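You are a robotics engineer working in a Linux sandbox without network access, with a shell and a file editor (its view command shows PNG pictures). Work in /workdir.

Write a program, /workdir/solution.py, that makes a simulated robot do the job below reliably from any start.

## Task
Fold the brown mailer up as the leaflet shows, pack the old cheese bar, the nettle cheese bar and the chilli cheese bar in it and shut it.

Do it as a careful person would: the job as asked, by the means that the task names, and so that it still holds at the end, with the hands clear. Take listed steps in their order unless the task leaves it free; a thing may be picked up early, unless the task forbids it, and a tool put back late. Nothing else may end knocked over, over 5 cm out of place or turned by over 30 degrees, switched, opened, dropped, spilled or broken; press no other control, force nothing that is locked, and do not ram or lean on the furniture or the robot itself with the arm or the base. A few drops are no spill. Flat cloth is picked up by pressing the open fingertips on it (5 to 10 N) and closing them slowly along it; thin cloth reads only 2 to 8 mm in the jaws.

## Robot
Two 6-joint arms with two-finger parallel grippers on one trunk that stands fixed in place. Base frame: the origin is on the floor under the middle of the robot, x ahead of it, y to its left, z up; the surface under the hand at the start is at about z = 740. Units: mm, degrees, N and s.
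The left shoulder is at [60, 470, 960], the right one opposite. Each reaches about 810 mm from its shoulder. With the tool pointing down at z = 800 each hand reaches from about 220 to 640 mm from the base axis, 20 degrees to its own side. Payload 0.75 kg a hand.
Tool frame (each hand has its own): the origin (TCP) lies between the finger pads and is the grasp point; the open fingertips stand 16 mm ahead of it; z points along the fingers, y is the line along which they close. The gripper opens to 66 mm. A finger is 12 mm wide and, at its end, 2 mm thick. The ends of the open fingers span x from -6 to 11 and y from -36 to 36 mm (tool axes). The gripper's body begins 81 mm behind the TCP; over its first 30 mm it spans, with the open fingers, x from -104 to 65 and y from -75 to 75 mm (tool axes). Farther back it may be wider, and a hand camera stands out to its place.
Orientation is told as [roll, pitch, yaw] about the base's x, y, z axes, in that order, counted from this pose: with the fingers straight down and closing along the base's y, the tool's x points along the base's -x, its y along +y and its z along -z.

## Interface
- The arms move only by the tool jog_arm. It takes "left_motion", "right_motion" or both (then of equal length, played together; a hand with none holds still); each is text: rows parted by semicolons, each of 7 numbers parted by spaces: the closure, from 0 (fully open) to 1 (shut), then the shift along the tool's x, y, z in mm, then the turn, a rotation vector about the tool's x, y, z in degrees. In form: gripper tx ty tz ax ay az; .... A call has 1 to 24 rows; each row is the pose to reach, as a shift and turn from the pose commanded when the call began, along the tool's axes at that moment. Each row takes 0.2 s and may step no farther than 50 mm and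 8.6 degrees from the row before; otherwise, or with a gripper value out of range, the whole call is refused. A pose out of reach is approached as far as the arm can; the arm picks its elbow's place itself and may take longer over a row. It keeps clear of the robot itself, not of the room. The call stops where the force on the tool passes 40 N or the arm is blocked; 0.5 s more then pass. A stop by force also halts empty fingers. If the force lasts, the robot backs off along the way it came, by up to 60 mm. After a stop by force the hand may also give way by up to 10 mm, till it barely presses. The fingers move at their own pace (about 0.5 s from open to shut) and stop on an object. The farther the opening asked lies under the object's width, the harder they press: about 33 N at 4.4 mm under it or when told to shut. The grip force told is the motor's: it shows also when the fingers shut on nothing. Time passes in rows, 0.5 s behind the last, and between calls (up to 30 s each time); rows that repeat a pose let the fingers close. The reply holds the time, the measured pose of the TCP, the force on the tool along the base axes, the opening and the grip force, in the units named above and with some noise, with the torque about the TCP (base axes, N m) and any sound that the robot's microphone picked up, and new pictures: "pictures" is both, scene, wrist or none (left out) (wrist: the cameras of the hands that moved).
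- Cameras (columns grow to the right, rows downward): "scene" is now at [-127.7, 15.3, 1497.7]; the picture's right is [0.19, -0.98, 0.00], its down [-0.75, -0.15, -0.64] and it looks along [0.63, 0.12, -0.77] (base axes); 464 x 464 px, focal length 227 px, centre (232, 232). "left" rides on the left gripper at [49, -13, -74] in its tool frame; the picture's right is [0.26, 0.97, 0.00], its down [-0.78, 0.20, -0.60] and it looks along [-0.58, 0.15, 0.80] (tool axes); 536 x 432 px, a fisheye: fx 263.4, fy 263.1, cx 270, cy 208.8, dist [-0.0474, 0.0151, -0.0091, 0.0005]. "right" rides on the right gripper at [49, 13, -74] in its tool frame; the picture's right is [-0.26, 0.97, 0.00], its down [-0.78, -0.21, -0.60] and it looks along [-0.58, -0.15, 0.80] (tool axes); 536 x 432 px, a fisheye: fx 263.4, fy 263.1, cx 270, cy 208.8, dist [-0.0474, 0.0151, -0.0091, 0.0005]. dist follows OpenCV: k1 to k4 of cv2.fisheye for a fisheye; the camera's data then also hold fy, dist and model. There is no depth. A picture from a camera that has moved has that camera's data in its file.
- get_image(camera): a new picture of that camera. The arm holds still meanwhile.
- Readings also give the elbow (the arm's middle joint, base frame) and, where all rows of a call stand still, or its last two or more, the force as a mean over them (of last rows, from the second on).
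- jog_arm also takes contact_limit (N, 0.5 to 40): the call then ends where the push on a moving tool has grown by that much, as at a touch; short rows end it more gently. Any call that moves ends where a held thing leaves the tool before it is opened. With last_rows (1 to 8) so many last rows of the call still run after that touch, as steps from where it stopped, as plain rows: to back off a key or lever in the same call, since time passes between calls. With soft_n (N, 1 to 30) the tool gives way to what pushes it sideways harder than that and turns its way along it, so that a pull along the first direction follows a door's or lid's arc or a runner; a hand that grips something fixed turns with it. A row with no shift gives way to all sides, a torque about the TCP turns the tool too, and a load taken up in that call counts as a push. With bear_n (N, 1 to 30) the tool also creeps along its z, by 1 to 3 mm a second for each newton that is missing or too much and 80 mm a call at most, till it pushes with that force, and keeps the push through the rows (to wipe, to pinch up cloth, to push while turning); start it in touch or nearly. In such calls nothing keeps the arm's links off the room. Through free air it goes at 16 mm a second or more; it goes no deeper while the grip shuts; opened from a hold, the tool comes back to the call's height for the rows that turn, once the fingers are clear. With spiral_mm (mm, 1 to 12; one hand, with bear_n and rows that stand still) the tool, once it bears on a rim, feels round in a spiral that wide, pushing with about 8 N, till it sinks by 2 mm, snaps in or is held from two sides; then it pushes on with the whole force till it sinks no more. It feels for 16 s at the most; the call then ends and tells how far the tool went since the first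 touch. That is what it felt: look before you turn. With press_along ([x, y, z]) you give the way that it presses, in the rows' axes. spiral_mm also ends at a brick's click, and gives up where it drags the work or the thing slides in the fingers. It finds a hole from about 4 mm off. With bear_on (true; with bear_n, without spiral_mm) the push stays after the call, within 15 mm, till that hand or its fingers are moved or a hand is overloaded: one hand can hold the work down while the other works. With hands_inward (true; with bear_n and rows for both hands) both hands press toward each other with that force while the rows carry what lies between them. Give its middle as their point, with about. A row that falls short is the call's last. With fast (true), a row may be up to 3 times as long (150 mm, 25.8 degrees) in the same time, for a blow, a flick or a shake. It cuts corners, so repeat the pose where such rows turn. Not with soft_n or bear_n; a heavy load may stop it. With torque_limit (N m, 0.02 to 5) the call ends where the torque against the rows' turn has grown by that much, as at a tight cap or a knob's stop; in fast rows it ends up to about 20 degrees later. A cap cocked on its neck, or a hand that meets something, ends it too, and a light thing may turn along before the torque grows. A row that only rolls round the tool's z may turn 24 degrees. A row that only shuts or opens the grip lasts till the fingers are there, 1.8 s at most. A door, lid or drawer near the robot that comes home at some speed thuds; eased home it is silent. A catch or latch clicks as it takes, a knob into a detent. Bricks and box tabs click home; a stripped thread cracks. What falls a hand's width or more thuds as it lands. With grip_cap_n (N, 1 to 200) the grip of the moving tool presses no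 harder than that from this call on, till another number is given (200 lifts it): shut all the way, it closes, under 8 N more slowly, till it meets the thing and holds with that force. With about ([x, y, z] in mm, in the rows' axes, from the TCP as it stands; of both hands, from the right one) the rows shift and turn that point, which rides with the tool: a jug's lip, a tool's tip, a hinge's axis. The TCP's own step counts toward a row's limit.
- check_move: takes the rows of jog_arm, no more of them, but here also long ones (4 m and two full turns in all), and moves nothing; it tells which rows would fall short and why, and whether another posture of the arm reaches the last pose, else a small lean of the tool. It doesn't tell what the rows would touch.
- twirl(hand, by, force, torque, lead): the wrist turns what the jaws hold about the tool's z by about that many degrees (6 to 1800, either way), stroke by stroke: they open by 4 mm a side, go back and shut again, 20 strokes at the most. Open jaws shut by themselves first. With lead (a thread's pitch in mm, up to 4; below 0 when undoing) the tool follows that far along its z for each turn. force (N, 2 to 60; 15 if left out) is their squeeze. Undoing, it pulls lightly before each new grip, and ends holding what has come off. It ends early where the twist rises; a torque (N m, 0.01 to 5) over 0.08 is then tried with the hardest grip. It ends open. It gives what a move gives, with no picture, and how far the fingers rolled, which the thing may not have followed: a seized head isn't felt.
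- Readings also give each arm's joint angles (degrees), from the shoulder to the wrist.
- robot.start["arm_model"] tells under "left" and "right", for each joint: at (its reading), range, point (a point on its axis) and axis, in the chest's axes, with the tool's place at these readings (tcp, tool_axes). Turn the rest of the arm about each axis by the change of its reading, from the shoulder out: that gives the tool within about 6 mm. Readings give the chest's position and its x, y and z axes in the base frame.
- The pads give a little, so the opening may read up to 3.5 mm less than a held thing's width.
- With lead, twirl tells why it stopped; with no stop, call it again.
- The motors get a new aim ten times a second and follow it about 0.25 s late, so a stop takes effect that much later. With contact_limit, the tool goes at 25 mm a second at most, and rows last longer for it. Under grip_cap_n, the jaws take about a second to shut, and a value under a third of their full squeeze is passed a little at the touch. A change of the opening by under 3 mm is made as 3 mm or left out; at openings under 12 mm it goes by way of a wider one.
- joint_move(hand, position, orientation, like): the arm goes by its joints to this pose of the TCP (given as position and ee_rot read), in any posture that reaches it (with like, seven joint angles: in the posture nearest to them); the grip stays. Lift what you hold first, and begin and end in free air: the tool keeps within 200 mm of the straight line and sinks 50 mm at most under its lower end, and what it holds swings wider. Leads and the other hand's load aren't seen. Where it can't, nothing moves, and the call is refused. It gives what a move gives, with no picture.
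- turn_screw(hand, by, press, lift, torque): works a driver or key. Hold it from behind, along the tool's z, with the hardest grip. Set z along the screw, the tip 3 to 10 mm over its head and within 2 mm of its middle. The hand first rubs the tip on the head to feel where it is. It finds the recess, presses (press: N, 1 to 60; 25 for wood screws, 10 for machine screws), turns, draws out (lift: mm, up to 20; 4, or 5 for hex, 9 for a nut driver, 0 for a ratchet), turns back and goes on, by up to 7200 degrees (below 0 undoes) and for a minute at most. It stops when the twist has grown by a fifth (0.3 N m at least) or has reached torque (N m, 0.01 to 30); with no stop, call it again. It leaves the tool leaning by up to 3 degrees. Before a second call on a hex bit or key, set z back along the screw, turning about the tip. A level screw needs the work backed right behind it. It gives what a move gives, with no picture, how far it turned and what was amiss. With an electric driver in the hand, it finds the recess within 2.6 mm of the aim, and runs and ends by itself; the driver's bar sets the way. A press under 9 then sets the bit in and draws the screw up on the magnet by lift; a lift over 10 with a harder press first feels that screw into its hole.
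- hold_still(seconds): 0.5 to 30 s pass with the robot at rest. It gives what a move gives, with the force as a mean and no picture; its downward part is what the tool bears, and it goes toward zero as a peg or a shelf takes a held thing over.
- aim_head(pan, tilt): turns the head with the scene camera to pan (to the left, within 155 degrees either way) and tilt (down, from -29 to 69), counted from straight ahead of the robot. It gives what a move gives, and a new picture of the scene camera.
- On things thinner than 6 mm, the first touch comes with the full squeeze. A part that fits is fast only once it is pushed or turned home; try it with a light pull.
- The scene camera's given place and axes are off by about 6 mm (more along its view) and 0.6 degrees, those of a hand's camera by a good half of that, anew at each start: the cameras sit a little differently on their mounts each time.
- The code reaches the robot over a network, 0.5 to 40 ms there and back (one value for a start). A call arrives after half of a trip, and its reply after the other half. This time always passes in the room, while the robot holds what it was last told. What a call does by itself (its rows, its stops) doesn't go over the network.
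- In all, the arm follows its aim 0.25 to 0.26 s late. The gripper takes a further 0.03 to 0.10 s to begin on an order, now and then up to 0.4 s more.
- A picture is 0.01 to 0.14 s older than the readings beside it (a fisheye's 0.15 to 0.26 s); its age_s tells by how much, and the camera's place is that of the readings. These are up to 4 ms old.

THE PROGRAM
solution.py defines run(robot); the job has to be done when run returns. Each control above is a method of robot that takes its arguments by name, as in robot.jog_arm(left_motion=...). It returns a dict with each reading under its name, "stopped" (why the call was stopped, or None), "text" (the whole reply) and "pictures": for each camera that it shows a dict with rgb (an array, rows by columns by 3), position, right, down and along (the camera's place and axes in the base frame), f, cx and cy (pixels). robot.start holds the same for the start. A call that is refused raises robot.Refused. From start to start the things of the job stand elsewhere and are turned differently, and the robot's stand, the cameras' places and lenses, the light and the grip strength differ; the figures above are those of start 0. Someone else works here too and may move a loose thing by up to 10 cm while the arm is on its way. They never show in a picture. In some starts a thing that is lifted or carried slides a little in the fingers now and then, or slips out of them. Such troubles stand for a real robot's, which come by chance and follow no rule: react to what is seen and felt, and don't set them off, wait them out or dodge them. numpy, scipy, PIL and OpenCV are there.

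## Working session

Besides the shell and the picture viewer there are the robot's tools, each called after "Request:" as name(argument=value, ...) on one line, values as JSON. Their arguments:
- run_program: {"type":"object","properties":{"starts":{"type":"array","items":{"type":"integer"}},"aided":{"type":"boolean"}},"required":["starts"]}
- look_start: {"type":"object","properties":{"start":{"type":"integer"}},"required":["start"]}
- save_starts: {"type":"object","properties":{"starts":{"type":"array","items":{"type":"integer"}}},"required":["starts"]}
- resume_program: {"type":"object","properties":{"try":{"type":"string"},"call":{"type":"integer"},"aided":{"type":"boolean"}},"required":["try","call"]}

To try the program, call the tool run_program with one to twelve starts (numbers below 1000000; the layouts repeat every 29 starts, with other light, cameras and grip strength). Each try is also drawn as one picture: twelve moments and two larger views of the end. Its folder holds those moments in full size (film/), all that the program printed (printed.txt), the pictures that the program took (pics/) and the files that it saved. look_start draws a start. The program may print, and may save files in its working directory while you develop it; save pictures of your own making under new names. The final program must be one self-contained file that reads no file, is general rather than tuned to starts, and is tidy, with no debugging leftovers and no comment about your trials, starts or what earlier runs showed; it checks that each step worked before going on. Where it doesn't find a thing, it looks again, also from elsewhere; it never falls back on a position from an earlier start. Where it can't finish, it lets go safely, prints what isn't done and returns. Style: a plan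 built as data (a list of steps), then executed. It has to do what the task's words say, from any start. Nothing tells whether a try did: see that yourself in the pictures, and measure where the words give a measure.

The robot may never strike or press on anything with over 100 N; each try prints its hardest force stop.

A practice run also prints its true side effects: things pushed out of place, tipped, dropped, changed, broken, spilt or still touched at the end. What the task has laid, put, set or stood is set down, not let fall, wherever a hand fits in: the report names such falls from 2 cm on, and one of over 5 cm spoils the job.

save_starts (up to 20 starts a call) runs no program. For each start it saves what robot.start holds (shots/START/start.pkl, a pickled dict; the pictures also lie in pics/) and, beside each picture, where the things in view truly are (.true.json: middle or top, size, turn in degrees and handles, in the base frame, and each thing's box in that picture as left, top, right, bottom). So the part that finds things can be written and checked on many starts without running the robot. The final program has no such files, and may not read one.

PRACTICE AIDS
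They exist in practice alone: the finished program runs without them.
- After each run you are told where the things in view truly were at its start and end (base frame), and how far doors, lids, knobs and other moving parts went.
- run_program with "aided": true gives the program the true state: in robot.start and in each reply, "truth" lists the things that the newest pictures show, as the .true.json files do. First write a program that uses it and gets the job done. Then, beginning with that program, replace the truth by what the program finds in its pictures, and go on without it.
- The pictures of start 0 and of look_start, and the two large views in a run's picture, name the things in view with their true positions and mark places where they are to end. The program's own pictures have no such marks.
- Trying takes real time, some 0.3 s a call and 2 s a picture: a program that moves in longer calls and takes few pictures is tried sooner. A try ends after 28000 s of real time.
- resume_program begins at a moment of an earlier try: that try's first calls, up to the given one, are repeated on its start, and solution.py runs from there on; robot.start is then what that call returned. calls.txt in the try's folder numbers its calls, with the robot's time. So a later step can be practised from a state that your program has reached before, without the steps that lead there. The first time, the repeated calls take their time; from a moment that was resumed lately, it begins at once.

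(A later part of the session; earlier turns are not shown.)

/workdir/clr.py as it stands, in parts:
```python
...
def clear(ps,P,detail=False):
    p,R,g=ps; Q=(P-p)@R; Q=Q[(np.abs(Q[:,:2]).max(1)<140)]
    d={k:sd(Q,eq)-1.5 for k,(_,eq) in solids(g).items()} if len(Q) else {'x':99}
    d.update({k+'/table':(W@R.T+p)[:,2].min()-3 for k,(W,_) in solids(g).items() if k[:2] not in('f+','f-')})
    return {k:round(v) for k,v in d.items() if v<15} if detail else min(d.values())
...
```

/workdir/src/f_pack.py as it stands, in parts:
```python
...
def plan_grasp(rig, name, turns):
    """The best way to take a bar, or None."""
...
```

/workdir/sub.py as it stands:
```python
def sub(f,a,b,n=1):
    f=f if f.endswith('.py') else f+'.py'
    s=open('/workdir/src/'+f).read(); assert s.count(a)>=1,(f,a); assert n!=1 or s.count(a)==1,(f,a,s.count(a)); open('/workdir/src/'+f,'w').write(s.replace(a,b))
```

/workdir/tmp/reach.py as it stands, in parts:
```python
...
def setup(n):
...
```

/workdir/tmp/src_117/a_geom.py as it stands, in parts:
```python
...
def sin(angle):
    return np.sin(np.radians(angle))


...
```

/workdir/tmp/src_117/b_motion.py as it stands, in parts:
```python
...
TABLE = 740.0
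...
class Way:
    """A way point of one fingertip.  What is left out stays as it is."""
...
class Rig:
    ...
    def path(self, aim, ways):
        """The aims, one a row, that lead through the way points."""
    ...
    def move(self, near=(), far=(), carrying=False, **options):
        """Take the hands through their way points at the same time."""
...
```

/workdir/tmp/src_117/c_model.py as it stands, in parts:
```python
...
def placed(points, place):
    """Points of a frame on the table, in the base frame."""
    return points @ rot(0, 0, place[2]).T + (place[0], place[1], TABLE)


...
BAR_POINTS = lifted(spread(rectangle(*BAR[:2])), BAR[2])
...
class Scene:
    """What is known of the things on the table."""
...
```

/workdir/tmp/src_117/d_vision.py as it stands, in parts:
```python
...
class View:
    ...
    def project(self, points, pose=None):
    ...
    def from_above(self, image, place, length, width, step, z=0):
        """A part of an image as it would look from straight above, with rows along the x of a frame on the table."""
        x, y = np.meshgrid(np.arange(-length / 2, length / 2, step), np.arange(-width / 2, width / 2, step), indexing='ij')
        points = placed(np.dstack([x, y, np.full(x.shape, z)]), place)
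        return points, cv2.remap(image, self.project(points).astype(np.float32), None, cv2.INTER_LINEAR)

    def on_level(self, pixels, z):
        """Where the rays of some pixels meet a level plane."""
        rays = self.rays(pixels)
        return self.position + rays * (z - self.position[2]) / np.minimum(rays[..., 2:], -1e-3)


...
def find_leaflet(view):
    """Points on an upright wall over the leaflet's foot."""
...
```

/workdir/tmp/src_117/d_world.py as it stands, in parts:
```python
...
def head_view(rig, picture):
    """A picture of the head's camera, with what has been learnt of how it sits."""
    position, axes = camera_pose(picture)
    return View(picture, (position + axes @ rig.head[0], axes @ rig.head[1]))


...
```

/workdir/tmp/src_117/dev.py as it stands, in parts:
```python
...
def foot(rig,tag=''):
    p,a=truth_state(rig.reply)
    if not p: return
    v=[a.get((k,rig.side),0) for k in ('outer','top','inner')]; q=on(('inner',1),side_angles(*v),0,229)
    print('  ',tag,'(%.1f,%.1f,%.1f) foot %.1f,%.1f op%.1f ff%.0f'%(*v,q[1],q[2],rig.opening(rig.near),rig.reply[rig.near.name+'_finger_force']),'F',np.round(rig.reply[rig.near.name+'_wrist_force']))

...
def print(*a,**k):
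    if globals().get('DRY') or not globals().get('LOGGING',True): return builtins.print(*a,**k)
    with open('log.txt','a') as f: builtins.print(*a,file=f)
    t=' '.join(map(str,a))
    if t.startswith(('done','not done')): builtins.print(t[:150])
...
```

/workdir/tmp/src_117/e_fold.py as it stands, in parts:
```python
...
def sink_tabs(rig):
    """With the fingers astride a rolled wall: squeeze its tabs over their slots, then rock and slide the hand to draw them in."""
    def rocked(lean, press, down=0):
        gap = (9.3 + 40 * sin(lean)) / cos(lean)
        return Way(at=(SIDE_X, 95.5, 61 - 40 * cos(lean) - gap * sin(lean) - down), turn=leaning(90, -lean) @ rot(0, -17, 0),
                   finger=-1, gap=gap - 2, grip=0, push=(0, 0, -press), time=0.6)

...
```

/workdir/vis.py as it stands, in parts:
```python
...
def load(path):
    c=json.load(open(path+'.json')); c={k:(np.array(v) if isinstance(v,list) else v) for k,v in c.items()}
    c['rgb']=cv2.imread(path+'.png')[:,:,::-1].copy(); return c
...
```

```bash
cd /workdir; cat src/d_world.py; cat res.py; cat tmp/reach.py; cat b.sh
```

```text
# ---------------------------------------------------------------- looking

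HEAD_AIMS = ((0, 55), (18, 60), (-18, 60))
PARKED = Way(at=(300, 450, 250), turn=leaning(90, 10, 90), finger=0)
TOP_LOOKOUT = Way(at=(5, 190, 165), turn=leaning(90, 36, 90), finger=0)
SIDE_LOOKOUT = Way(at=(15, 205, 215), turn=leaning(90, 62, 90), finger=0)
LOW_LOOKOUT = Way(at=(0, 215, 105), turn=leaning(90, 76, 90), finger=0)     # shows the gap under the lid
SEARCH_POSTS = [Way(at=(x, y, 190), turn=leaning(90, 10, yaw), finger=0)
                for x, y, yaw in ((420, 330, 0), (400, 350, 180), (480, 290, -70), (420, 400, 90))]
LEAFLET_POST = Way(at=(430, 130, 240), turn=leaning(180, 44, 0), finger=0)
CALIBRATION_TURNS = ((100, 42, 150), (115, 20, 90), (90, 33, 90), (180, 18, 0), (90, 52, 50), (90, 45, 0), (90, 45, -60), (180, 15, 180))


def snapshots(rig, *hands):
    """Pictures of the hands' cameras, taken when the arms have come to rest."""
    rig.wait(0.6)
    return [dict(seen(rig.robot.get_image(camera=hand.name))['pictures'][hand.name], like=hand.q) for hand in hands]


def hand_view(hand, picture):
    return View(picture, hand.camera(hand.readings_in(picture)), hand.mount)


def open_hands(rig):
    if min(hand.aim.grip for hand in rig.hands.values()) < OPEN:
        rig.move([Way(gap=OPEN, time=0.6)], [Way(gap=OPEN, time=0.6)], grip_cap_n=200)


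def park(rig, side):
    rig.use((0, 0, 0), side)
    rig.jump(rig.near, PARKED)


def head_picture(rig, attempt):
    """Take the hands out of the head's sight, and return its picture of the table."""
    for side in (1, -1):
        park(rig, side)
    pan, tilt = HEAD_AIMS[attempt % len(HEAD_AIMS)]
    picture = rig.robot.aim_head(pan=pan, tilt=tilt)['pictures']['scene']
    keep('scene', rig, picture)
    return picture


def head_view(rig, picture):
    """A picture of the head's camera, with what has been learnt of how it sits."""
    position, axes = camera_pose(picture)
    return View(picture, (position + axes @ rig.head[0], axes @ rig.head[1]))


def post_view(rig, post, side):
    """What a hand's camera sees from a post over the table."""
    rig.use((0, 0, 0), side)
    rig.jump(rig.near, post)
    open_hands(rig)
    picture, = snapshots(rig, rig.near)
    keep('search', rig, picture, rig.near.name)
    park(rig, side)
    return hand_view(rig.near, picture)


def note_leaflet(rig, view):
    """Find the leaflet; where the view is too bright to tell its white from the table, use a hand's camera."""
    for side in (1, -1):
        if view.white.mean() < 1.13:
            view = post_view(rig, LEAFLET_POST, side)
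    rig.scene.leaflet = find_leaflet(view)


def missing_bars(scene):
    return [name for name in BAR_COLOURS if name not in scene.packed and name not in scene.bars]


def note_bars(scene, view, middle, size, least):
    """Look for the missing bars in a square of the table."""
    for name in missing_bars(scene):
        match, place = find_bar(view, name, middle, size)
        print('   ', name, '%.2f' % match, place)
        if match > least and all(np.linalg.norm((place - other)[:2]) > 30 for other in scene.bars.values()):
            scene.bars[name] = place


def survey(rig):
    """Find the leaflet, the bare table and the bars that lie about; turn the head, then use the hands' cameras, for those not seen."""
    scene, views = rig.scene, []
    scene.bars = {}
    for attempt in range(len(HEAD_AIMS)):
        views.append(head_view(rig, head_picture(rig, attempt)))
        note_bars(scene, views[-1], (450, 0), 1150, 0.55)
        if not missing_bars(scene):
            break
    if abs(scene.angles.get('back', 0)) < 20:
        note_leaflet(rig, views[0])
    bare = (np.abs(views[0].tint) < 0.035) & (np.abs(views[0].light - 0.95) < 0.25) & (views[0].clear > 0)
    points, bare = views[0].from_above(bare.astype(np.float32), (450, 0, 0), 500, 1300, 6)
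    scene.table = points[cv2.erode(bare, np.ones((3, 3))) > 0.9]
    for post, side in itertools.product(SEARCH_POSTS, (1, -1)):
        if missing_bars(scene):
            note_bars(scene, post_view(rig, post, side), (450, side * 290), 580, 0.62)


def side_views(rig):
    """Views of the mailer from its left and its right, slanting and from above."""
    place, hands, pictures = rig.scene.place, list(rig.hands.values()), []
    for lookout in (LOW_LOOKOUT if rig.scene.angles.get('lid', 0) > 60 else SIDE_LOOKOUT, TOP_LOOKOUT):
        for hand in hands:
            rig.use((max(place[0], 310), place[1], np.clip(place[2], -8, 8)), hand.side)
            rig.jump(hand, lookout)
        open_hands(rig)
        pictures += snapshots(rig, *hands)
    keep('look', rig, pictures)
    return [hand_view(hand, picture) for hand, picture in zip(itertools.cycle(hands), pictures)]


def look(rig):
    """See where the mailer is now and how far its creases are bent, and work in its frame from here on."""
    scene, side = rig.scene, rig.side
    for attempt in range(len(HEAD_AIMS)):
        rig.views = side_views(rig)
        fit = compare(rig, track(rig.views, scene))
        if fit.match > 0.6 and fit.seen > 80:
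            scene.place, scene.angles, scene.before = fit.place, fit.angles, {}
            return rig.use(scene.place, side)
        scene.place = find_mailer(head_view(rig, head_picture(rig, attempt)), scene.angles)
    raise Trouble('the mailer cannot be made out')


def track(views, scene):
    """Fit the mailer to some views, trying its last-worked creases both as they were and as they should be."""
    doubts = {name: 4 if abs(scene.angles.get(name, 0)) > 5 else 1 for name in NAMES[1:] if name not in scene.fixed}
    doubts.update({name: 20 for name in scene.before})
    guesses = [{**scene.angles, **{name: angle + share * (scene.angles[name] - angle) for name, angle in scene.before.items()}}
               for share in ((1, 0.5, 0) if scene.before else (1,))]
    fit = max((Fit(views, scene.place, guess, 15, doubts, (0.7, 0.2)) for guess in guesses), key=lambda fit: fit.search(least=5))
    fit.refine()
    for name in scene.before:
        if name[0] in ('front ear', 'back ear', 'wing'):
            fit.scan(name, -20, 125)
    return fit


def learn_arms(rig):
    """Take pictures of the flat blank from many sides, and learn from them where the hands and the head really are."""
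    scene, pictures = rig.scene, {hand: [] for hand in rig.hands.values()}
    for side, hand in rig.hands.items():
        points = rig.obstacles(hand)
        for (toward, lean, yaw) in CALIBRATION_TURNS:
            turn = leaning(toward, lean, yaw)
            for x, y in ((90, 110 * abs(sin(yaw))), (90, 120), (40, 120), (20, 170)):
                rig.use((*placed(vec(x, side * y, 0), scene.place)[:2], 0), side)
                way = Way(at=-turn[:, 2] * (135 + lean / 3), turn=turn, finger=0)
                aim = rig.target(hand.aim, way)
                if rig.posture(hand, [aim]) is not None and rig.stretch(hand, aim) < 585 and clearance(aim.tcp, aim.tool, OPEN, points) > 35:
                    rig.jump(hand, way)
                    pictures[hand] += snapshots(rig, hand)
                    break
        park(rig, side)
    keep('cal', rig, list(pictures.values()))
    if min(map(len, pictures.values())) < 4:
        raise Trouble('the hands cannot get a good view of the blank')
    scene.place, share = calibrate(pictures, scene.place)
    print('calibrated', share, [len(p) for p in pictures.values()])
    for hand in pictures:
        hand.aim = Aim(*hand.true_pose(hand.q), gap=hand.aim.gap, grip=hand.aim.grip)
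    view = View(head_picture(rig, 0))
    fit = Fit([view], scene.place, {}, 0, {}, (8, 0.7))
    fit.search()
    fit.refine((4, 2.5, 2))
    shift, turn = fit.values[-6:].reshape(2, 3)
    print('head', fit.match, shift, turn)
    rig.learnt = share > 0.8 and fit.match > 0.7 and np.abs(shift).max() < 25 and np.abs(turn).max() < 2.2
    if rig.learnt:
        rig.head = shift @ view.axes, rot(*turn @ view.axes)


def calibrate(pictures, place):
    """Fit each arm's errors to its pictures of the flat blank.  Returns the blank's place and the share of pictures that agree."""
    sightings = []
    for hand, shots in pictures.items():
        views = [hand_view(hand, picture) for picture in shots]
        hand.mount = find_mount(views[0], np.mean([view.light for view in views], 0), MOUNT[hand.side])
        for picture in shots:
            fit = Fit([hand_view(hand, picture)], place, {}, 0, {}, (18, 4))
            fit.search()
            fit.refine((10, 6, 3, 2))
            if fit.match > 0.7 and fit.seen > 60:
                doubt = np.linalg.inv(fit.information) + np.diag(np.repeat((0.4, 0.08), 3) ** 2)
                sightings.append((hand, hand.readings_in(picture), fit.poses(fit.values)[2][0], np.linalg.cholesky(np.linalg.inv(doubt)).T))
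    if min(sum(sighting[0] is hand for sighting in sightings) for hand in pictures) < 4:
        return place, 0

    def misses(values):
        errors, frame = dict(zip(pictures, values[3:].reshape(2, -1))), rot(0, 0, values[2])
        apart = []
        for hand, q, (position, axes), weight in sightings:
            told, told_axes = hand.camera(q, errors[hand])
            apart.append(weight @ np.append(placed(position, values[:3]) - told, rotvec(frame @ axes @ told_axes.T)))
        return np.append(apart, (values - prior) / doubts)

    prior, doubts = np.concatenate([place, USUAL_ERRORS, USUAL_ERRORS]), np.concatenate([(30, 30, 5), ERROR_DOUBTS, ERROR_DOUBTS])
    values = least_squares(misses, prior, x_scale=doubts).x
    result = least_squares(misses, values, x_scale=doubts, loss='cauchy', f_scale=2.5)
    for hand, errors in zip(pictures, result.x[3:].reshape(2, -1)):
        hand.errors = errors
    agreeing = np.linalg.norm(result.fun[:6 * len(sightings)].reshape(-1, 6), axis=1) < 7
    return result.x[:3], agreeing.sum() / sum(map(len, pictures.values()))


"""res.py RUN_startN stateNo [nsteps]: build a solution that resumes the plan at a saved step; prints the call number"""
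import sys,pickle,base64,subprocess
run,n=sys.argv[1],int(sys.argv[2]); cnt=int(sys.argv[3]) if len(sys.argv)>3 else 99
k=pickle.load(open(f'runs/{run}/state{n:02d}.pkl','rb'))
calls=[l.split() for l in open(f'runs/{run}/calls.txt')]; call=[c[0] for c in calls if c[0].isdigit() and float(c[1])<=k['time']+.06][-1]
name=sys.argv[4] if len(sys.argv)>4 else k['step']
open('src/x_res.py','w').write(f'''
import base64
def restore(robot):
    k=pickle.loads(base64.b64decode({base64.b64encode(pickle.dumps(k))!r}))
    rig=Rig(robot,Scene(**k['scene'])); rig.head,rig.lead,rig.learnt=k['head'],k['lead'],True; SEEN['off']=k['off']
    for s,h in rig.hands.items():
        h.errors,h.mount,h.q,h.command,h.slack,a=k['hands'][s]; h.aim=Aim(**a)
        if 'drop' in k: h.drop=k['drop'][s]
        else: h.errors=h.errors+np.eye(17)[2]*2
    rig.scene.packed={{n:e for n,e in zip(rig.scene.packed,(-1,1,0))}} if isinstance(rig.scene.packed,list) else rig.scene.packed
    if k['step'].startswith('pack'): rig.use(rig.scene.place,1); look(rig)
    return rig
def run(robot):
    rig,plan=restore(robot),build_plan(); i=[s.name for s in plan].index({name!r}); plan=plan[i:i+{cnt}]
    while plan and carry_out(rig,plan[0]): plan.pop(0)
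    print('not done: '+plan[0].name if plan else 'done')
''')
subprocess.run(['./b.sh','x_res.py']+sys.argv[5:]); print(run,k['step'],'call',call)
import sys,pickle,json,itertools; sys.path.insert(0,'/workdir')
import importlib.util,numpy as np
sp=importlib.util.spec_from_file_location('s','/workdir/solution.py'); s=importlib.util.module_from_spec(sp); sys.modules['s']=s; sp.loader.exec_module(s); s.DRY=True
from scipy.spatial import cKDTree
def setup(n):
    st=pickle.load(open(f'/workdir/shots/{n}/start.pkl','rb'))
    class R: start=st
    rig=s.Rig(R(),s.Scene())
    d=json.load(open(f'/workdir/shots/{n}/pics/000_scene.true.json')); T=d['things'] if isinstance(d,dict) else d
    for t in T:
        if t['name']=='brown mailer': rig.scene.place=s.vec(*t['centre'][:2],t['yaw']+90)
        elif t['name'].endswith('bar'): rig.scene.bars[t['name'].split()[0]]=s.vec(*t['centre'][:2],t['yaw'])
    rig.scene.leaflet=s.find_leaflet(s.View(st['pictures']['scene']))
    return rig
def job(n):
    rig=setup(n); sc=rig.scene; rng=np.random.default_rng(n); out=[]; p0=sc.place
    for name,b in list(sc.bars.items()):
        sc.place=p0; sc.angles={}
        others=cKDTree(sc.points(but=name)[:,:2]); k=0
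        sc.place=s.vec(383,0,0); sc.angles={'front':90,'back':90,**{(a,sd):90 for a in('outer','top','inner','front ear','back ear') for sd in(1,-1)}}
        for _ in range(40):
            r,a=rng.uniform(50,100),rng.uniform(0,360); p=b+(r*s.cos(a),r*s.sin(a),0)
            if others.query(s.placed(s.BAR_POINTS,p)[:,:2])[0].min()<10 or p[0]<230: continue
            sc.bars[name]=p; pl=sc.place
            if abs(p[1])<220 and p[0]<520: sc.place=None
            out.append((n,name,*np.round(p),s.plan_grasp(rig,name,s.ANY_TURNS) is not None)); sc.place=pl; k+=1
            if k==5: break
        sc.bars[name]=b
    return out
if __name__=='__main__':
    from multiprocessing import Pool
    R=sum(Pool(4).map(job,range(29)),[]); pickle.dump(R,open('/workdir/tmp/reach.pkl','wb'))
    bad=[r for r in R if not r[-1]]; print(len(bad),len(R))
    for r in bad: print(r[0],r[1],*map(int,r[2:5]))
#!/bin/bash
# b.sh exp.py -> solution.py
cd /workdir/src; cat a_geom.py b_motion.py c_model.py $(ls d_*.py e_*.py f_*.py g_*.py h_*.py 2>/dev/null) dev.py "$@" > ../solution.py
```

```bash
cd /workdir; cat runs/117_start1021/log.txt | cut -c1-200; ls runs/117_start1021; grep -n "==\|shut\|rocked\|light\|open\|pressed" runs/117_start1019/log.txt | tail -40 | cut -c1-200
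```

```text
== 0 find the things and learn where the hands are lead 1
    old 0.69 [453.7 390.4  54. ]
    nettle 0.59 [672.7 164.3 118. ]
    chilli 0.63 [ 592.1 -270.1  124. ]
found [388.    2.8  31.2] leaflet [ 655.  -145.5  740. ] [ 778.3  200.  1020. ]
calibrated 1.0 [8, 8]
head 0.98 [-1.2 -1.1 -0.3] [-0.   0.4 -0.6]
== 83 lay the blank out lead 1
    old 0.69 [447.7 380.   54. ]
    nettle 0.60 [661.2 154.2 118. ]
    chilli 0.64 [ 579.1 -277.6  124. ]
99 LOOK 379,-3,31 d0.0,0.0,0.0 m0.96/1149 
    old left 0 4 0.84 [448.5 379.4  54. ] [ 3.4 -0.3  0. ]
112 grip 0,0,6 e0,0,-0 F2,-2,3 op46 M378,-1 y32 z741 t0
118 down 0,0,5 e0,0,-0 F-0,0,6 op46
   moved old [440.  480.   31.3]
133 LOOK 379,-3,31 d-0.0,-0.1,-0.0 m0.97/1155 
lay the blank out: there is no way to get at the nettle bar
150 LOOK 379,-3,31 d-0.1,-0.2,-0.0 m0.96/1143 
== 150 lay the blank out lead 1
    old 0.68 [440.9 479.7  32. ]
    nettle 0.59 [661.2 154.2 118. ]
    chilli 0.64 [ 579.1 -277.6  124. ]
168 LOOK 379,-3,31 d0.1,-0.2,0.0 m0.96/1146 
lay the blank out: there is no way to get at the nettle bar
186 LOOK 379,-3,31 d0.0,-0.1,-0.0 m0.95/1155 
== 186 lay the blank out lead 1
    old 0.67 [440.9 479.7  32. ]
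    nettle 0.60 [661.2 154.2 118. ]
    chilli 0.64 [ 579.1 -277.6  124. ]
204 LOOK 379,-3,31 d0.1,-0.1,0.0 m0.96/1147 
lay the blank out: there is no way to get at the nettle bar
222 LOOK 379,-3,31 d0.0,-0.1,0.0 m0.96/1147 
== 222 lay the blank out lead 1
    old 0.68 [440.9 479.7  32. ]
    nettle 0.60 [661.2 154.2 118. ]
    chilli 0.64 [ 579.1 -277.6  124. ]
239 LOOK 379,-3,31 d-0.0,-0.2,0.0 m0.96/1149 
lay the blank out: there is no way to get at the nettle bar
257 LOOK 379,-3,31 d0.0,-0.2,0.0 m0.96/1144 
not done: lay the blank out; raise the back wall; raise the front wall; fold the left ears in; fold the right ears in; stand the walls upright; roll the right side wall in; roll the left side wall in;
calls.txt
film
film.png
keep01_scene.pkl
keep02_scene.pkl
keep03_cal.pkl
keep04_scene.pkl
keep05_scene.pkl
keep06_look.pkl
keep07_bar.pkl
keep08_look.pkl
keep09_look.pkl
keep10_scene.pkl
keep11_look.pkl
keep12_look.pkl
keep13_scene.pkl
keep14_look.pkl
keep15_look.pkl
keep16_scene.pkl
keep17_look.pkl
keep18_look.pkl
log.txt
pics
printed.txt
solution.py
state01.pkl
state02.pkl
state03.pkl
state04.pkl
state05.pkl
1:== 0 find the things and learn where the hands are lead 1
8:== 83 lay the blank out lead 1
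31:== 235 raise the back wall lead -1
42:== 342 raise the front wall lead -1
50:== 423 fold the left ears in lead -1
57:== 494 fold the right ears in lead -1
64:== 562 stand the walls upright lead -1
69:== 604 roll the right side wall in lead -1
75:   shut (90.3,69.4,110.6) foot 96.9,3.0 op8.6 ff17 F [ 3.  6. -4.]
76:   rocked (90.4,80.2,100.3) foot 97.1,1.7 op13.9 ff33 F [ -7. -13.  24.]
77:   light (90.4,80.1,100.3) foot 97.0,1.7 op17.9 ff4 F [-4. -6. 27.]
78:   open (89.6,80.3,98.9) foot 95.8,1.8 op66.0 ff0 F [ 5.  7. -2.]
81:   pressed (89.5,88.6,90.7) foot 95.8,0.8 op0.0 ff27 F [ 5.  4. -3.]
83:== 725 roll the left side wall in lead -1
89:   shut (89.6,79.4,88.3) foot 83.9,3.4 op15.7 ff22 F [ 4. -7. -2.]
95:== 876 roll the left side wall in lead -1
102:== 955 roll the left side wall in lead -1
109:== 1033 roll the left side wall in lead -1
116:== 1111 roll the left side wall in lead -1
```

```bash
cd /workdir; sed -n 83,105p runs/117_start1019/log.txt | cut -c1-220; ls runs/117_start1021/pics | head -5; grep -n "def find_leaflet" -A32 src/d_vision.py; grep -n "def points" -B3 -A22 src/c_model.py
```

```text
== 725 roll the left side wall in lead -1
738 pinch -8,166,4 e-1,3,-0 F-5,7,29 op61 click, click
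747 lifted -8,166,4 e-0,3,0 F-6,10,29 op59 Lfe=89 Li=33 Lt=2
762 LOOK 367,-4,7 d0.1,0.5,0.1 m0.94/1151 Lfe=82(87) Lbe=82(86) Li=16
776 hold -8,-42,4 e2,1,-0 F5,6,18 op0 Li=14 Lt=0 M361,-4 y7 z741 t0
786 bent -25,88,52 e1,-0,0 F-4,5,13 op32 Lbe=89 Li=32 Lo=88 Lt=99 M361,-6 y7 z741 t0
   shut (89.6,79.4,88.3) foot 83.9,3.4 op15.7 ff22 F [ 4. -7. -2.]
roll the left side wall in: the fingers do not hold a rolled wall
826 LOOK 355,44,12 d63.7,39.1,-22.6 m0.06/1058 Lfe=81(87) Lbe=82(86) Lo=97(51) Lt=109(57) Li=129(43)
843 LOOK 364,78,-178 d73.0,72.6,-213.1 m0.10/1299 Lfe=82(87) Lo=49 Lt=18(57) Li=11(43)
861 LOOK 364,78,-179 d72.7,72.5,-213.6 m0.11/1265 Lfe=82(87) Lo=49 Lt=20(57) Li=7(43)
roll the left side wall in: the mailer cannot be made out
== 876 roll the left side wall in lead -1
roll the left side wall in: the right hand cannot reach
roll the left side wall in: the left hand cannot reach
903 LOOK 364,78,-179 d72.1,72.9,-213.9 m0.10/1188 Lfe=82(87) Lo=49 Lt=18(57) Li=23(43)
921 LOOK 363,78,-178 d71.8,72.6,-213.5 m0.10/1190 Lfe=82(87) Lo=48(51) Lt=19(57) Li=21(43)
940 LOOK 364,77,-179 d72.4,72.3,-213.8 m0.10/1181 Lfe=82(87) Lo=50 Lt=22(57) Li=18(43)
roll the left side wall in: the mailer cannot be made out
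== 955 roll the left side wall in lead -1
roll the left side wall in: the right hand cannot reach
roll the left side wall in: the left hand cannot reach
982 LOOK 363,78,-179 d71.7,72.8,-214.1 m0.10/1166 Lfe=82(87) Lo=50 Lt=19(57) Li=24(43)
000_left.json
000_left.png
000_right.json
000_right.png
000_scene.json
354:def find_leaflet(view):
355-    """Points on an upright wall over the leaflet's foot."""
356-    points, light = view.from_above(view.light, (760, 0, 0), 420, 1100, 3)
357-    white = (light > min(1.2, (1 + np.percentile(light, 96)) / 2)) & (view.from_above(view.card, (760, 0, 0), 420, 1100, 3)[1] < 0.3)
358-    _, labels, stats, _ = cv2.connectedComponentsWithStats(cv2.dilate(white.astype(np.uint8), np.ones((3, 3))))
359-    if len(stats) < 2 or stats[1:, cv2.CC_STAT_AREA].max() < 1500:
360-        return np.zeros((0, 3))
361-    hull = cv2.convexHull(points[labels == 1 + stats[1:, cv2.CC_STAT_AREA].argmax()][:, :2].astype(np.float32))[:, 0]
362-    front = rim(hull, 10)
363-    foot = front[0][(front[1][:, 0] < -0.8) & (front[0][:, 0] < hull[:, 0].min() + 90)]
364-    return np.concatenate([lifted(foot + (z / 8, 0), TABLE + z) for z in range(0, 281, 14)])
365-
366-
111-        poses = folded(self.angles)
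112-        return placed(np.concatenate([PANEL_POINTS[name] @ poses[name][0].T + poses[name][1] for name in PANELS]), self.place)
113-
114:    def points(self, but=None):
115-        bars = [placed(BAR_POINTS, bar) for name, bar in self.bars.items() if name != but]
116-        bars += [placed(BAR_POINTS + (0, 54 * end, CARD), self.place) for end in self.packed.values()]
117-        return np.concatenate([self.mailer_points(), self.leaflet, BASE_POINTS] + bars)
118-
119-
```

View /workdir/runs/117_start1021/film.png

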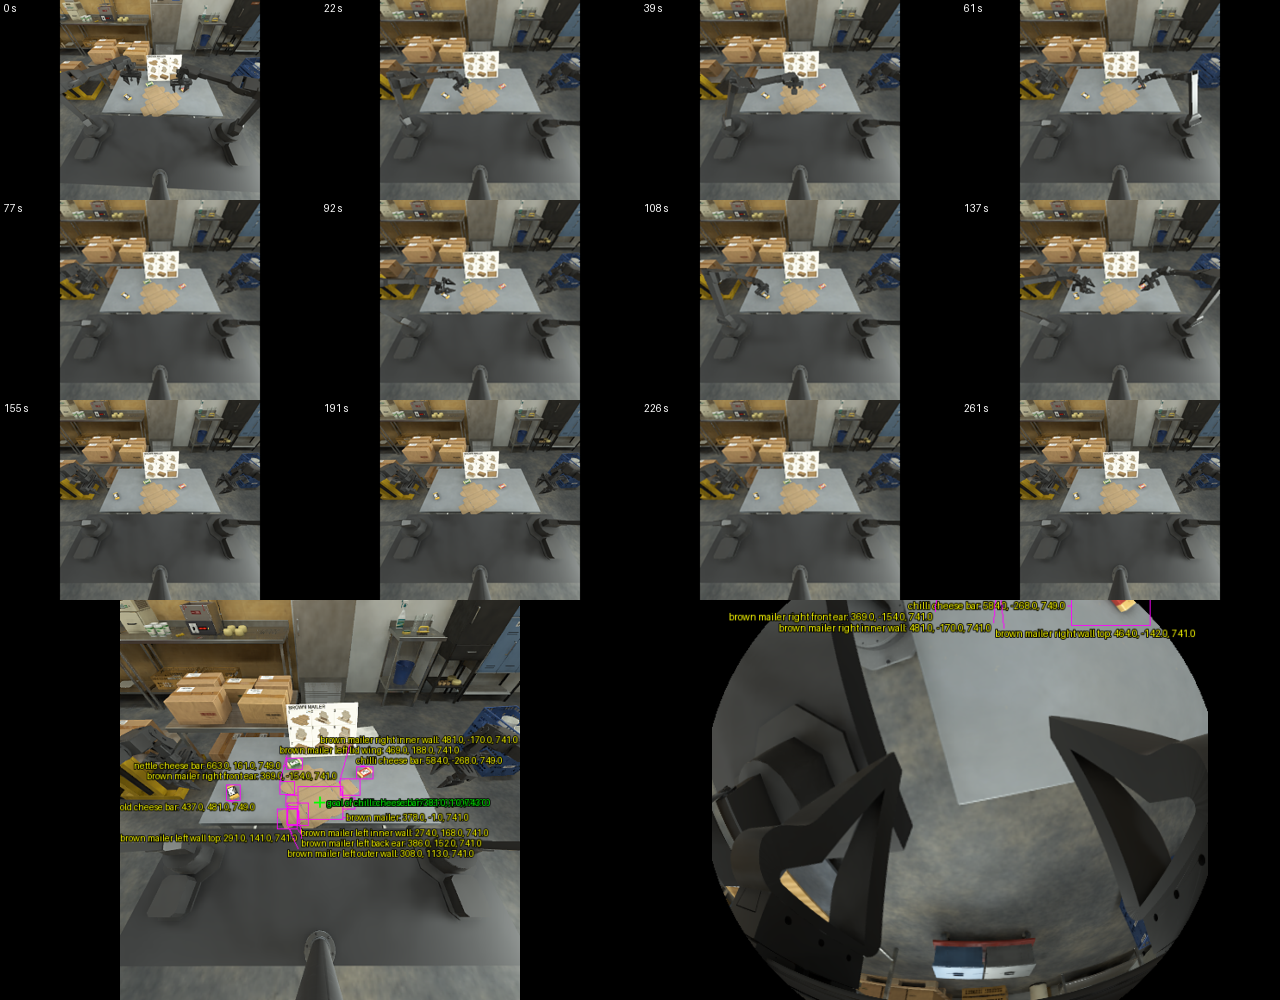

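```bash
cd /workdir; ./b.sh; cat > tmp/leaf.py <<'E'
import sys,pickle,glob; sys.path.insert(0,'/workdir/tmp')
from reach import *
import cv2
k=pickle.load(open('/workdir/runs/117_start1021/keep05_scene.pkl','rb'))
pic=k['data'][0]
class Rg: head=k['head']
v=s.head_view(Rg,pic)
pts,light=v.from_above(v.light,(760,0,0),420,1100,3)
card=v.from_above(v.card,(760,0,0),420,1100,3)[1]
white=(light>min(1.2,(1+np.percentile(light,96))/2))&(card<.3)
rgb=np.dstack([v.from_above(pic['rgb'][...,c].astype(np.float32),(760,0,0),420,1100,3)[1] for c in range(3)])
print(pts.shape, pts[0,0],pts[-1,-1])
L=s.find_leaflet(v); print(L[L[:,2]==740][:,:2].round().tolist())
im=np.hstack([rgb,np.dstack([white*255]*3)]).astype(np.uint8)
cv2.imwrite('/workdir/tmp/leaf.png',cv2.resize(im[...,::-1],None,fx=2.5,fy=2.5,interpolation=cv2.INTER_NEAREST))
E
python3 tmp/leaf.py; grep -n "def from_above" -A14 src/d_vision.py; grep -n "^def rim" -A12 src/*.py | cut -c1-200 | head -20
```

```text
(140, 367, 3) [ 550. -550.  740.] [967. 548. 740.]
[[643.0, 191.0], [643.0, 179.0], [645.0, 169.0], [648.0, 160.0], [650.0, 150.0], [653.0, 140.0], [655.0, 131.0], [658.0, 121.0], [660.0, 112.0], [663.0, 102.0], [665.0, 92.0], [667.0, 83.0], [670.0, 73.0], [672.0, 63.0], [675.0, 54.0], [677.0, 44.0], [680.0, 35.0], [682.0, 25.0], [685.0, 15.0], [687.0, 6.0], [689.0, -4.0], [692.0, -14.0], [694.0, -23.0], [697.0, -33.0], [699.0, -42.0], [702.0, -52.0], [704.0, -62.0], [706.0, -71.0], [709.0, -81.0], [711.0, -91.0], [714.0, -100.0], [716.0, -110.0], [719.0, -119.0], [721.0, -129.0], [724.0, -139.0], [726.0, -148.0], [728.0, -158.0], [731.0, -168.0]]
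75:    def from_above(self, image, place, length, width, step, z=0):
76-        """A part of an image as it would look from straight above, with rows along the x of a frame on the table."""
77-        x, y = np.meshgrid(np.arange(-length / 2, length / 2, step), np.arange(-width / 2, width / 2, step), indexing='ij')
78-        points = placed(np.dstack([x, y, np.full(x.shape, z)]), place)
79-        return points, cv2.remap(image, self.project(points).astype(np.float32), None, cv2.INTER_LINEAR)
80-
81-    def on_level(self, pixels, z):
82-        """Where the rays of some pixels meet a level plane."""
83-        rays = self.rays(pixels)
84-        return self.position + rays * (z - self.position[2]) / np.minimum(rays[..., 2:], -1e-3)
85-
86-
87-def finger_shapes():
88-    """Outlines, in tool axes, that together cover the open fingers."""
89-    corners = np.array([(10, 0, 16), (-1, 0, 16), (19, 25, -34), (19, 3, -34), (-18, 25, -34), (-18, 3, -34), (33, 28, -48), (33, 4, -48),
src/d_vision.py:130:def rim(outline, step, margin=0.0):
src/d_vision.py-131-    """Points along an outline and the outward normal at each."""
src/d_vision.py-132-    sense = np.sign(cv2.contourArea(outline.astype(np.float32), oriented=True))
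src/d_vision.py-133-    points, normals = [], []
src/d_vision.py-134-    for a, b in zip(outline, np.roll(outline, -1, 0)):
src/d_vision.py-135-        count = max(1, round(np.linalg.norm(b - a) / step))
src/d_vision.py-136-        points += [a + (b - a) * (k + margin) / count for k in range(count)]
src/d_vision.py-137-        normals += [sense * unit(b - a)[::-1] * (1, -1)] * count
src/d_vision.py-138-    return np.array(points), np.array(normals)
src/d_vision.py-139-
src/d_vision.py-140-
src/d_vision.py-141-def blank_map():
src/d_vision.py-142-    """Which panel each square millimetre of the flat blank belongs to."""
```

View /workdir/tmp/leaf.png

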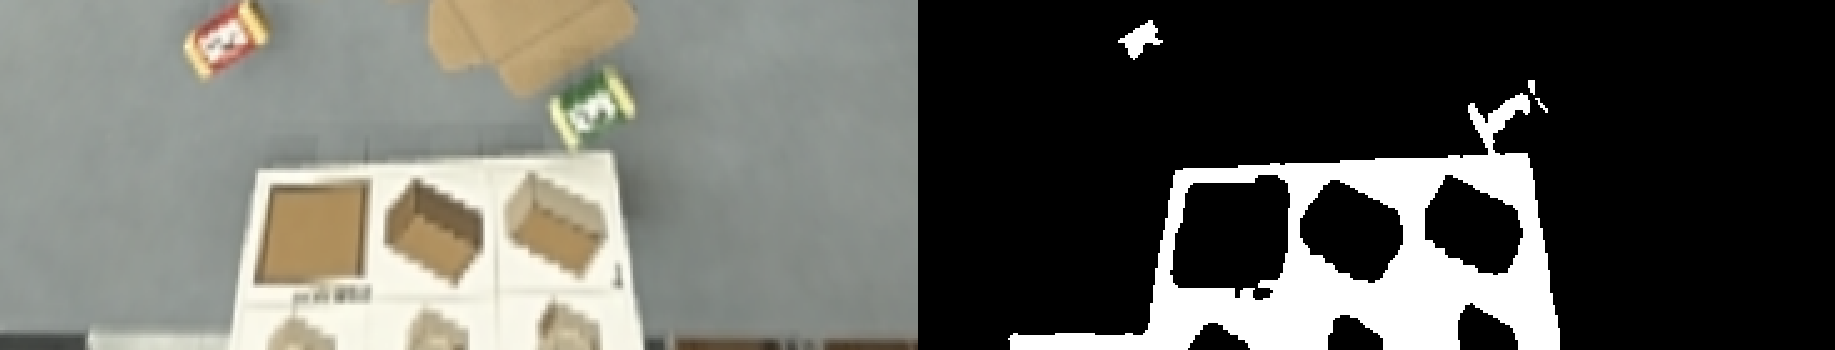

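```bash
cd /workdir; grep -n "BAR_POINTS =\|^BAR =" src/*.py; cat > tmp/ed.py <<'E'
import sys; sys.path.insert(0,'/workdir')
from sub import sub
sub('d_vision','''def find_leaflet(view):''','''def find_leaflet(view, bars):''')
sub('d_vision','''    _, labels, stats, _ = cv2.connectedComponentsWithStats(cv2.dilate(white''','''    for bar in bars:        # their labels are white, too
        white &= cKDTree(view.on_level(view.project(placed(BAR_POINTS, bar)), TABLE)).query(points)[0] > 14
    _, labels, stats, _ = cv2.connectedComponentsWithStats(cv2.dilate(white''')
sub('d_world','find_leaflet(view)','find_leaflet(view, rig.scene.bars.values())')
E
python3 tmp/ed.py; ./b.sh; sed -i 's/s.find_leaflet(v)/s.find_leaflet(v,[s.vec(661.2,154.2,118)])/' tmp/leaf.py; sed -i "s/s.find_leaflet(s.View(st\['pictures'\]\['scene'\]))/s.find_leaflet(s.View(st['pictures']['scene']),rig.scene.bars.values())/" tmp/reach.py; python3 tmp/leaf.py
cat > tmp/t6.py <<'E'
import sys; sys.path.insert(0,'/workdir/tmp')
from reach import *
k=pickle.load(open('/workdir/runs/117_start1021/state03.pkl','rb'))
rig=setup(6); rig.scene=s.Scene(**k['scene'])
kk=pickle.load(open('/workdir/runs/117_start1021/keep05_scene.pkl','rb'))
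class Rg: head=kk['head']
rig.scene.leaflet=s.find_leaflet(s.head_view(Rg,kk['data'][0]),rig.scene.bars.values())
for sd,h in rig.hands.items(): h.errors=k['hands'][sd][0]
g=s.plan_grasp(rig,'nettle',s.ANY_TURNS); print(g and (g.hand.name,g.place,g.yaw,g.lean))
E
python3 tmp/t6.py; grep -n "find_leaflet" *.py | grep -v solution
```

```text
src/c_model.py:89:BAR = vec(90, 46, 18)
src/c_model.py:90:BAR_POINTS = lifted(spread(rectangle(*BAR[:2])), BAR[2])
(140, 367, 3) [ 550. -550.  740.] [967. 548. 740.]
[[730.0, 182.0], [730.0, 171.0], [730.0, 160.0], [730.0, 148.0], [730.0, 137.0], [730.0, 127.0], [731.0, 117.0], [731.0, 107.0], [732.0, 97.0], [732.0, 87.0], [733.0, 77.0], [733.0, 66.0], [733.0, 56.0], [734.0, 46.0], [734.0, 36.0], [735.0, 26.0], [735.0, 16.0], [736.0, 6.0], [736.0, -4.0], [736.0, -14.0], [737.0, -23.0], [737.0, -33.0], [738.0, -43.0], [738.0, -52.0], [739.0, -62.0], [739.0, -72.0], [740.0, -82.0], [740.0, -91.0], [741.0, -101.0], [741.0, -111.0], [742.0, -120.0], [742.0, -130.0], [743.0, -140.0], [743.0, -149.0], [744.0, -159.0], [744.0, -168.0], [745.0, -178.0], [745.0, -187.0], [746.0, -197.0], [746.0, -206.0], [747.0, -216.0], [747.0, -225.0], [748.0, -235.0]]
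('left', array([661.2, 154.2, 308. ]), 180, 34)
dry2.py:53:        sc.leaflet=find_leaflet(View(fake.start['pictures']['scene'])); sc.table=np.array([(x,y,740.) for x in range(250,700,6) for y in range(-450,490,6)])
e2.py:31:    rig.scene.leaflet = find_leaflet(view)
e2.py:35:sub('d_world',"""        scene.leaflet = find_leaflet(views[0])
t_box.py:22:            for u in v.project(find_leaflet(v)): cv2.circle(im,tuple(u.astype(int)),1,(0,0,255),-1)
t_ov.py:19:        L=find_leaflet(v); s+=' L%.0f'%(L[:,0].min() if len(L) else 0)
```

```bash
cd /workdir; sed -i 's/find_leaflet(View(fake.start\[.pictures.\]\[.scene.\]))/find_leaflet(View(fake.start["pictures"]["scene"]),sc.bars.values())/' dry2.py; awk '$2>783 && $2<812' runs/117_start1019/calls.txt | cut -c1-160; cat src/x5.py | cut -c1-200; grep -v b64decode src/x_bed.py | cut -c1-220; grep -h "shut (" runs/11[0-7]*/log.txt | awk '{print $2,$4,$5,$6}' | sort | uniq | head -50
```

```text
523 786.4 s jog_arm
524 789.9 s hold_still
525 791.7 s jog_arm
526 793.8 s jog_arm
527 797.2 s jog_arm
528 799.3 s jog_arm
529 801.7 s jog_arm
530 803.2 s jog_arm
531 804.3 s jog_arm
532 806.4 s jog_arm
533 807.9 s jog_arm
534 809.0 s jog_arm
535 810.5 s joint_move
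536 811.8 s joint_move
def run(robot):
    rig=bed(robot)
    plan=build_plan(); i=[s.name for s in plan].index('roll the right side wall in'); plan=plan[i:i+2]
    while plan and carry_out(rig,plan[0]): plan.pop(0)
    print('done')

import base64
def bed(robot):
    r=robot.hold_still(seconds=0.5)
    class R:
        start=r
        Refused=robot.Refused
        def __getattr__(self,n): return getattr(robot,n)
    rig=Rig(R(),Scene()); rig.head,rig.learnt=k['head'],True; SEEN['off']=k['off']
    for s,h in rig.hands.items():
        h.errors,h.mount=k['cal'][s]; h.settle(r)
    p,a=truth_state(r); rig.scene.place=vec(*p[:3])+k['off']; rig.scene.angles={'front':84,'back':83,**a}
    rig.use(rig.scene.place,-1); look(rig)
    return rig
(89.6,79.4,88.3) 83.9,3.4 op15.7 ff22
(90.3,68.5,111.5) 97.0,3.1 op8.7 ff18
(90.3,69.2,110.8) 96.9,3.0 op8.6 ff17
(90.3,69.4,110.6) 96.9,3.0 op8.6 ff17
(90.3,69.5,110.6) 97.0,2.9 op8.4 ff33
(90.3,69.8,110.3) 97.0,2.9 op8.6 ff21
(90.3,69.9,110.1) 96.9,2.9 op8.8 ff9
(90.3,69.9,110.2) 97.0,2.9 op8.4 ff33
(90.3,70.0,110.1) 97.0,2.9 op8.5 ff28
(90.3,70.0,110.1) 97.0,2.9 op8.8 ff18
(90.3,70.1,109.9) 96.9,2.9 op8.5 ff23
(90.3,70.3,109.8) 97.0,2.9 op8.7 ff15
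(90.3,70.4,109.7) 97.0,2.8 op8.5 ff26
(90.3,71.6,108.5) 96.9,2.7 op8.8 ff13
(90.3,72.9,107.2) 96.9,2.6 op8.5 ff28
(90.3,73.0,107.1) 96.9,2.6 op8.8 ff14
(90.3,73.0,107.2) 97.0,2.6 op8.4 ff27
(90.3,73.2,107.0) 97.0,2.5 op8.6 ff28
(90.3,73.3,106.9) 97.0,2.5 op8.5 ff25
(90.3,73.3,106.9) 97.0,2.5 op8.6 ff23
(90.3,73.5,106.7) 97.0,2.5 op8.4 ff33
(90.3,73.7,106.5) 97.0,2.5 op8.7 ff18
(90.3,74.0,106.2) 97.0,2.4 op8.6 ff26
(90.3,74.8,105.4) 96.9,2.3 op8.4 ff33
(90.3,74.9,105.4) 97.0,2.3 op8.7 ff21
(90.3,79.8,100.5) 96.9,1.8 op8.5 ff27
(90.3,87.4,93.1) 97.0,0.9 op8.6 ff27
(90.3,88.6,91.9) 97.0,0.7 op8.5 ff27
(90.3,89.1,91.4) 97.0,0.7 op8.5 ff27
shut foot 96.9,2.6 op12.0
shut foot 96.9,2.9 op8.8
shut foot 96.9,3.0 op8.8
```

```bash
cd /workdir; grep -n -A28 "== .* roll the" runs/117_start1022/log.txt | cut -c1-170 | sed -n 1,48p; cat > tmp/ed.py <<'E'
import sys; sys.path.insert(0,'/workdir')
from sub import sub
sub('dev',"*sorted(new),*rig.sounds); keep or rig.sounds.clear()","*sorted(new),*rig.sounds)")
sub('e_fold','''        rig.move(down)
    else:''','''        rig.move(down)
        rig.sounds.clear()
    else:''')
sub('e_fold','''    rig.sounds.clear()
    sink_tabs(rig)''','''    sink_tabs(rig)''')
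sub('e_fold','''    rig.move([Way(time=0.6), rocked(20, 9, 5), Way(time=0.6)], grip_cap_n=3)
    foot(rig, 'light')
''','')
sub('e_fold','''def rocked(lean, press, down=0):''','''def rocked(lean, press):''')
sub('e_fold',''' - gap * sin(lean) - down)''',''' - gap * sin(lean))''')
sub('e_fold','''then rock and slide the hand to draw them in''','''then rock the hand to draw them in''')
E
python3 tmp/ed.py
```

```text
64:== 580 roll the right side wall in lead 1
65-593 pinch -8,166,2 e-1,2,-0 F-3,6,29 op60
66-602 lifted -8,166,2 e-1,2,1 F-2,1,30 op58 Ri=33 Rt=2
67-618 LOOK 375,7,-3 d-0.7,-0.5,-0.1 m0.96/1243 Rbe=84(88) Ri=19(14)
68-632 hold -8,-42,4 e-1,-0,-0 F4,4,18 op0 Ri=14
69-642 bent -25,88,52 e1,-2,3 F-5,5,15 op31 M378,7 y-3 z741 t0 Rbe=95 Rfe=92 Ri=39 Ro=90 Rt=87
70-   shut (90.3,70.0,110.1) foot 97.0,2.9 op8.5 ff28 F [ 5.  8. -2.]
71-   rocked (90.4,80.2,100.2) foot 97.0,1.7 op14.6 ff29 F [ -5. -13.  21.]
72-   light (90.4,80.1,100.3) foot 97.0,1.7 op17.7 ff3 F [-5. -8. 24.]
73-   open (89.6,80.2,99.0) foot 95.8,1.8 op66.0 ff0 F [ 4.  7. -1.]
74-681 LOOK 370,10,-6 d-0.3,-1.0,0.1 m0.93/1355 Rbe=81(90) Ro=89 Rt=59(80) Ri=128(99)
75-690 ridge -24,97,62 e1,2,-0 F-2,2,30 op0 M373,10 y-6 z742 t0 Rbe=90 Rfe=90 Ri=91 b=88 f=88 click, click
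76-   pressed (89.5,88.4,90.9) foot 95.8,0.9 op0.0 ff22 F [ 6.  6. -2.]
77-704 LOOK 370,10,-6 d-0.4,-1.4,0.1 m0.95/1166 
78:== 704 roll the left side wall in lead 1
79-718 pinch -8,166,4 e0,1,-0 F-2,1,27 op60 click, click
80-727 lifted -8,166,4 e0,0,-0 F-5,3,29 op59 Lfe=87 Li=33 Lt=2
81-744 LOOK 370,10,-6 d-0.5,-0.3,0.3 m0.94/1124 Lbe=82(86) Li=15
82-758 hold -8,-42,3 e-0,2,-0 F1,-1,28 op0 Li=14 Lt=0
83-768 bent -25,88,52 e1,-2,1 F-7,4,16 op31 Lbe=90 Lfe=90 Li=30 Lo=90 Lt=100
84-   shut (90.3,72.9,107.2) foot 96.9,2.6 op8.5 ff28 F [ 5. -8. -3.]
85-   rocked (90.4,79.6,100.8) foot 97.0,1.8 op13.7 ff29 F [-6. 10. 23.]
86-roll the left side wall in: stopped in row 2 (left hand): the force on the tool passed its limit at 40 N (the readings are from after the stop); the commanded pose is 
87-808 LOOK 374,-0,-4 d-0.4,-1.3,-0.2 m0.92/1164 Lbe=82(90) Lo=89 Lt=59(80) Li=128(100)
88:== 808 roll the left side wall in lead 1
89-   shut (90.3,79.8,100.5) foot 96.9,1.8 op8.5 ff27 F [-2.  4.  2.]
90-   rocked (90.4,81.7,98.8) foot 97.1,1.5 op16.0 ff29 F [-4.  9. 17.]
91-   light (90.4,81.8,98.6) foot 97.0,1.5 op20.0 ff4 F [ 3. -2. 11.]
92-   open (89.6,82.0,97.3) foot 95.8,1.6 op66.0 ff0 F [ 5. -6. -1.]
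93-837 LOOK 365,-1,-3 d-0.5,-1.0,0.5 m0.91/1218 Lfe=82(90) Lbe=83(90) Lo=88 Lt=55(82) Li=132(97)
94-847 ridge -24,97,63 e-1,0,-0 F2,-2,26 op0 Li=92 Lt=87 M368,-1 y-3 z742 t0 b=89 f=89
95-   pressed (89.5,87.8,91.5) foot 95.8,0.9 op0.0 ff21 F [ 6. -4. -3.]
96-861 LOOK 364,0,-3 d-0.2,-0.8,-0.5 m0.92/1164 Lfe=83(90) Lbe=83(90) Lt=56(88) Li=130(92)
97:== 861 roll the left side wall in lead 1
98-   shut (90.3,87.4,93.1) foot 97.0,0.9 op8.6 ff27 F [-3.  3.  2.]
99-   rocked (90.4,88.8,91.7) foot 97.0,0.7 op15.1 ff29 F [-5. 12. 20.]
100-   light (90.4,88.5,91.9) foot 96.9,0.7 op17.9 ff4 F [-5. 12. 25.]
101-   open (89.5,88.0,91.3) foot 95.8,0.9 op65.7 ff0 F [ 4. -6. -1.]
102-889 LOOK 355,-2,-1 d0.0,-1.0,-0.3 m0.90/1218 Lfe=83(90) Lbe=83(90) Lo=88 Lt=61(88) Li=126(91)
103-899 ridge -24,97,63 e-1,0,-0 F1,-0,28 op0 M358,-2 y-1 z743 t1
104-   pressed (89.5,89.0,90.3) foot 95.8,0.8 op0.0 ff23 F [ 6. -5. -2.]
105-913 LOOK 355,-1,-1 d0.0,-0.7,-0.2 m0.93/1151 Lfe=83(90) Lbe=83(90) Lt=60(89) Li=127(90)
106:== 913 roll the left side wall in lead 1
107-945 LOOK 380,2,-1 d-0.3,-0.9,0.4 m0.92/1198 Lfe=83(90) Lbe=83(90) Lt=59(89) Li=127(90)
108-   shut (90.3,88.6,91.9) foot 97.0,0.7 op8.5 ff27 F [-2.  3.  4.]
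109-   rocked (90.4,90.1,90.5) foot 97.1,0.5 op15.0 ff30 F [-6. 11. 20.]
110-   light (90.4,90.0,90.5) foot 97.0,0.6 op18.1 ff4 F [-2.  5. 21.]
111-   open (89.5,89.3,90.0) foot 95.8,0.8 op65.7 ff0 F [ 3. -6. -1.]
```

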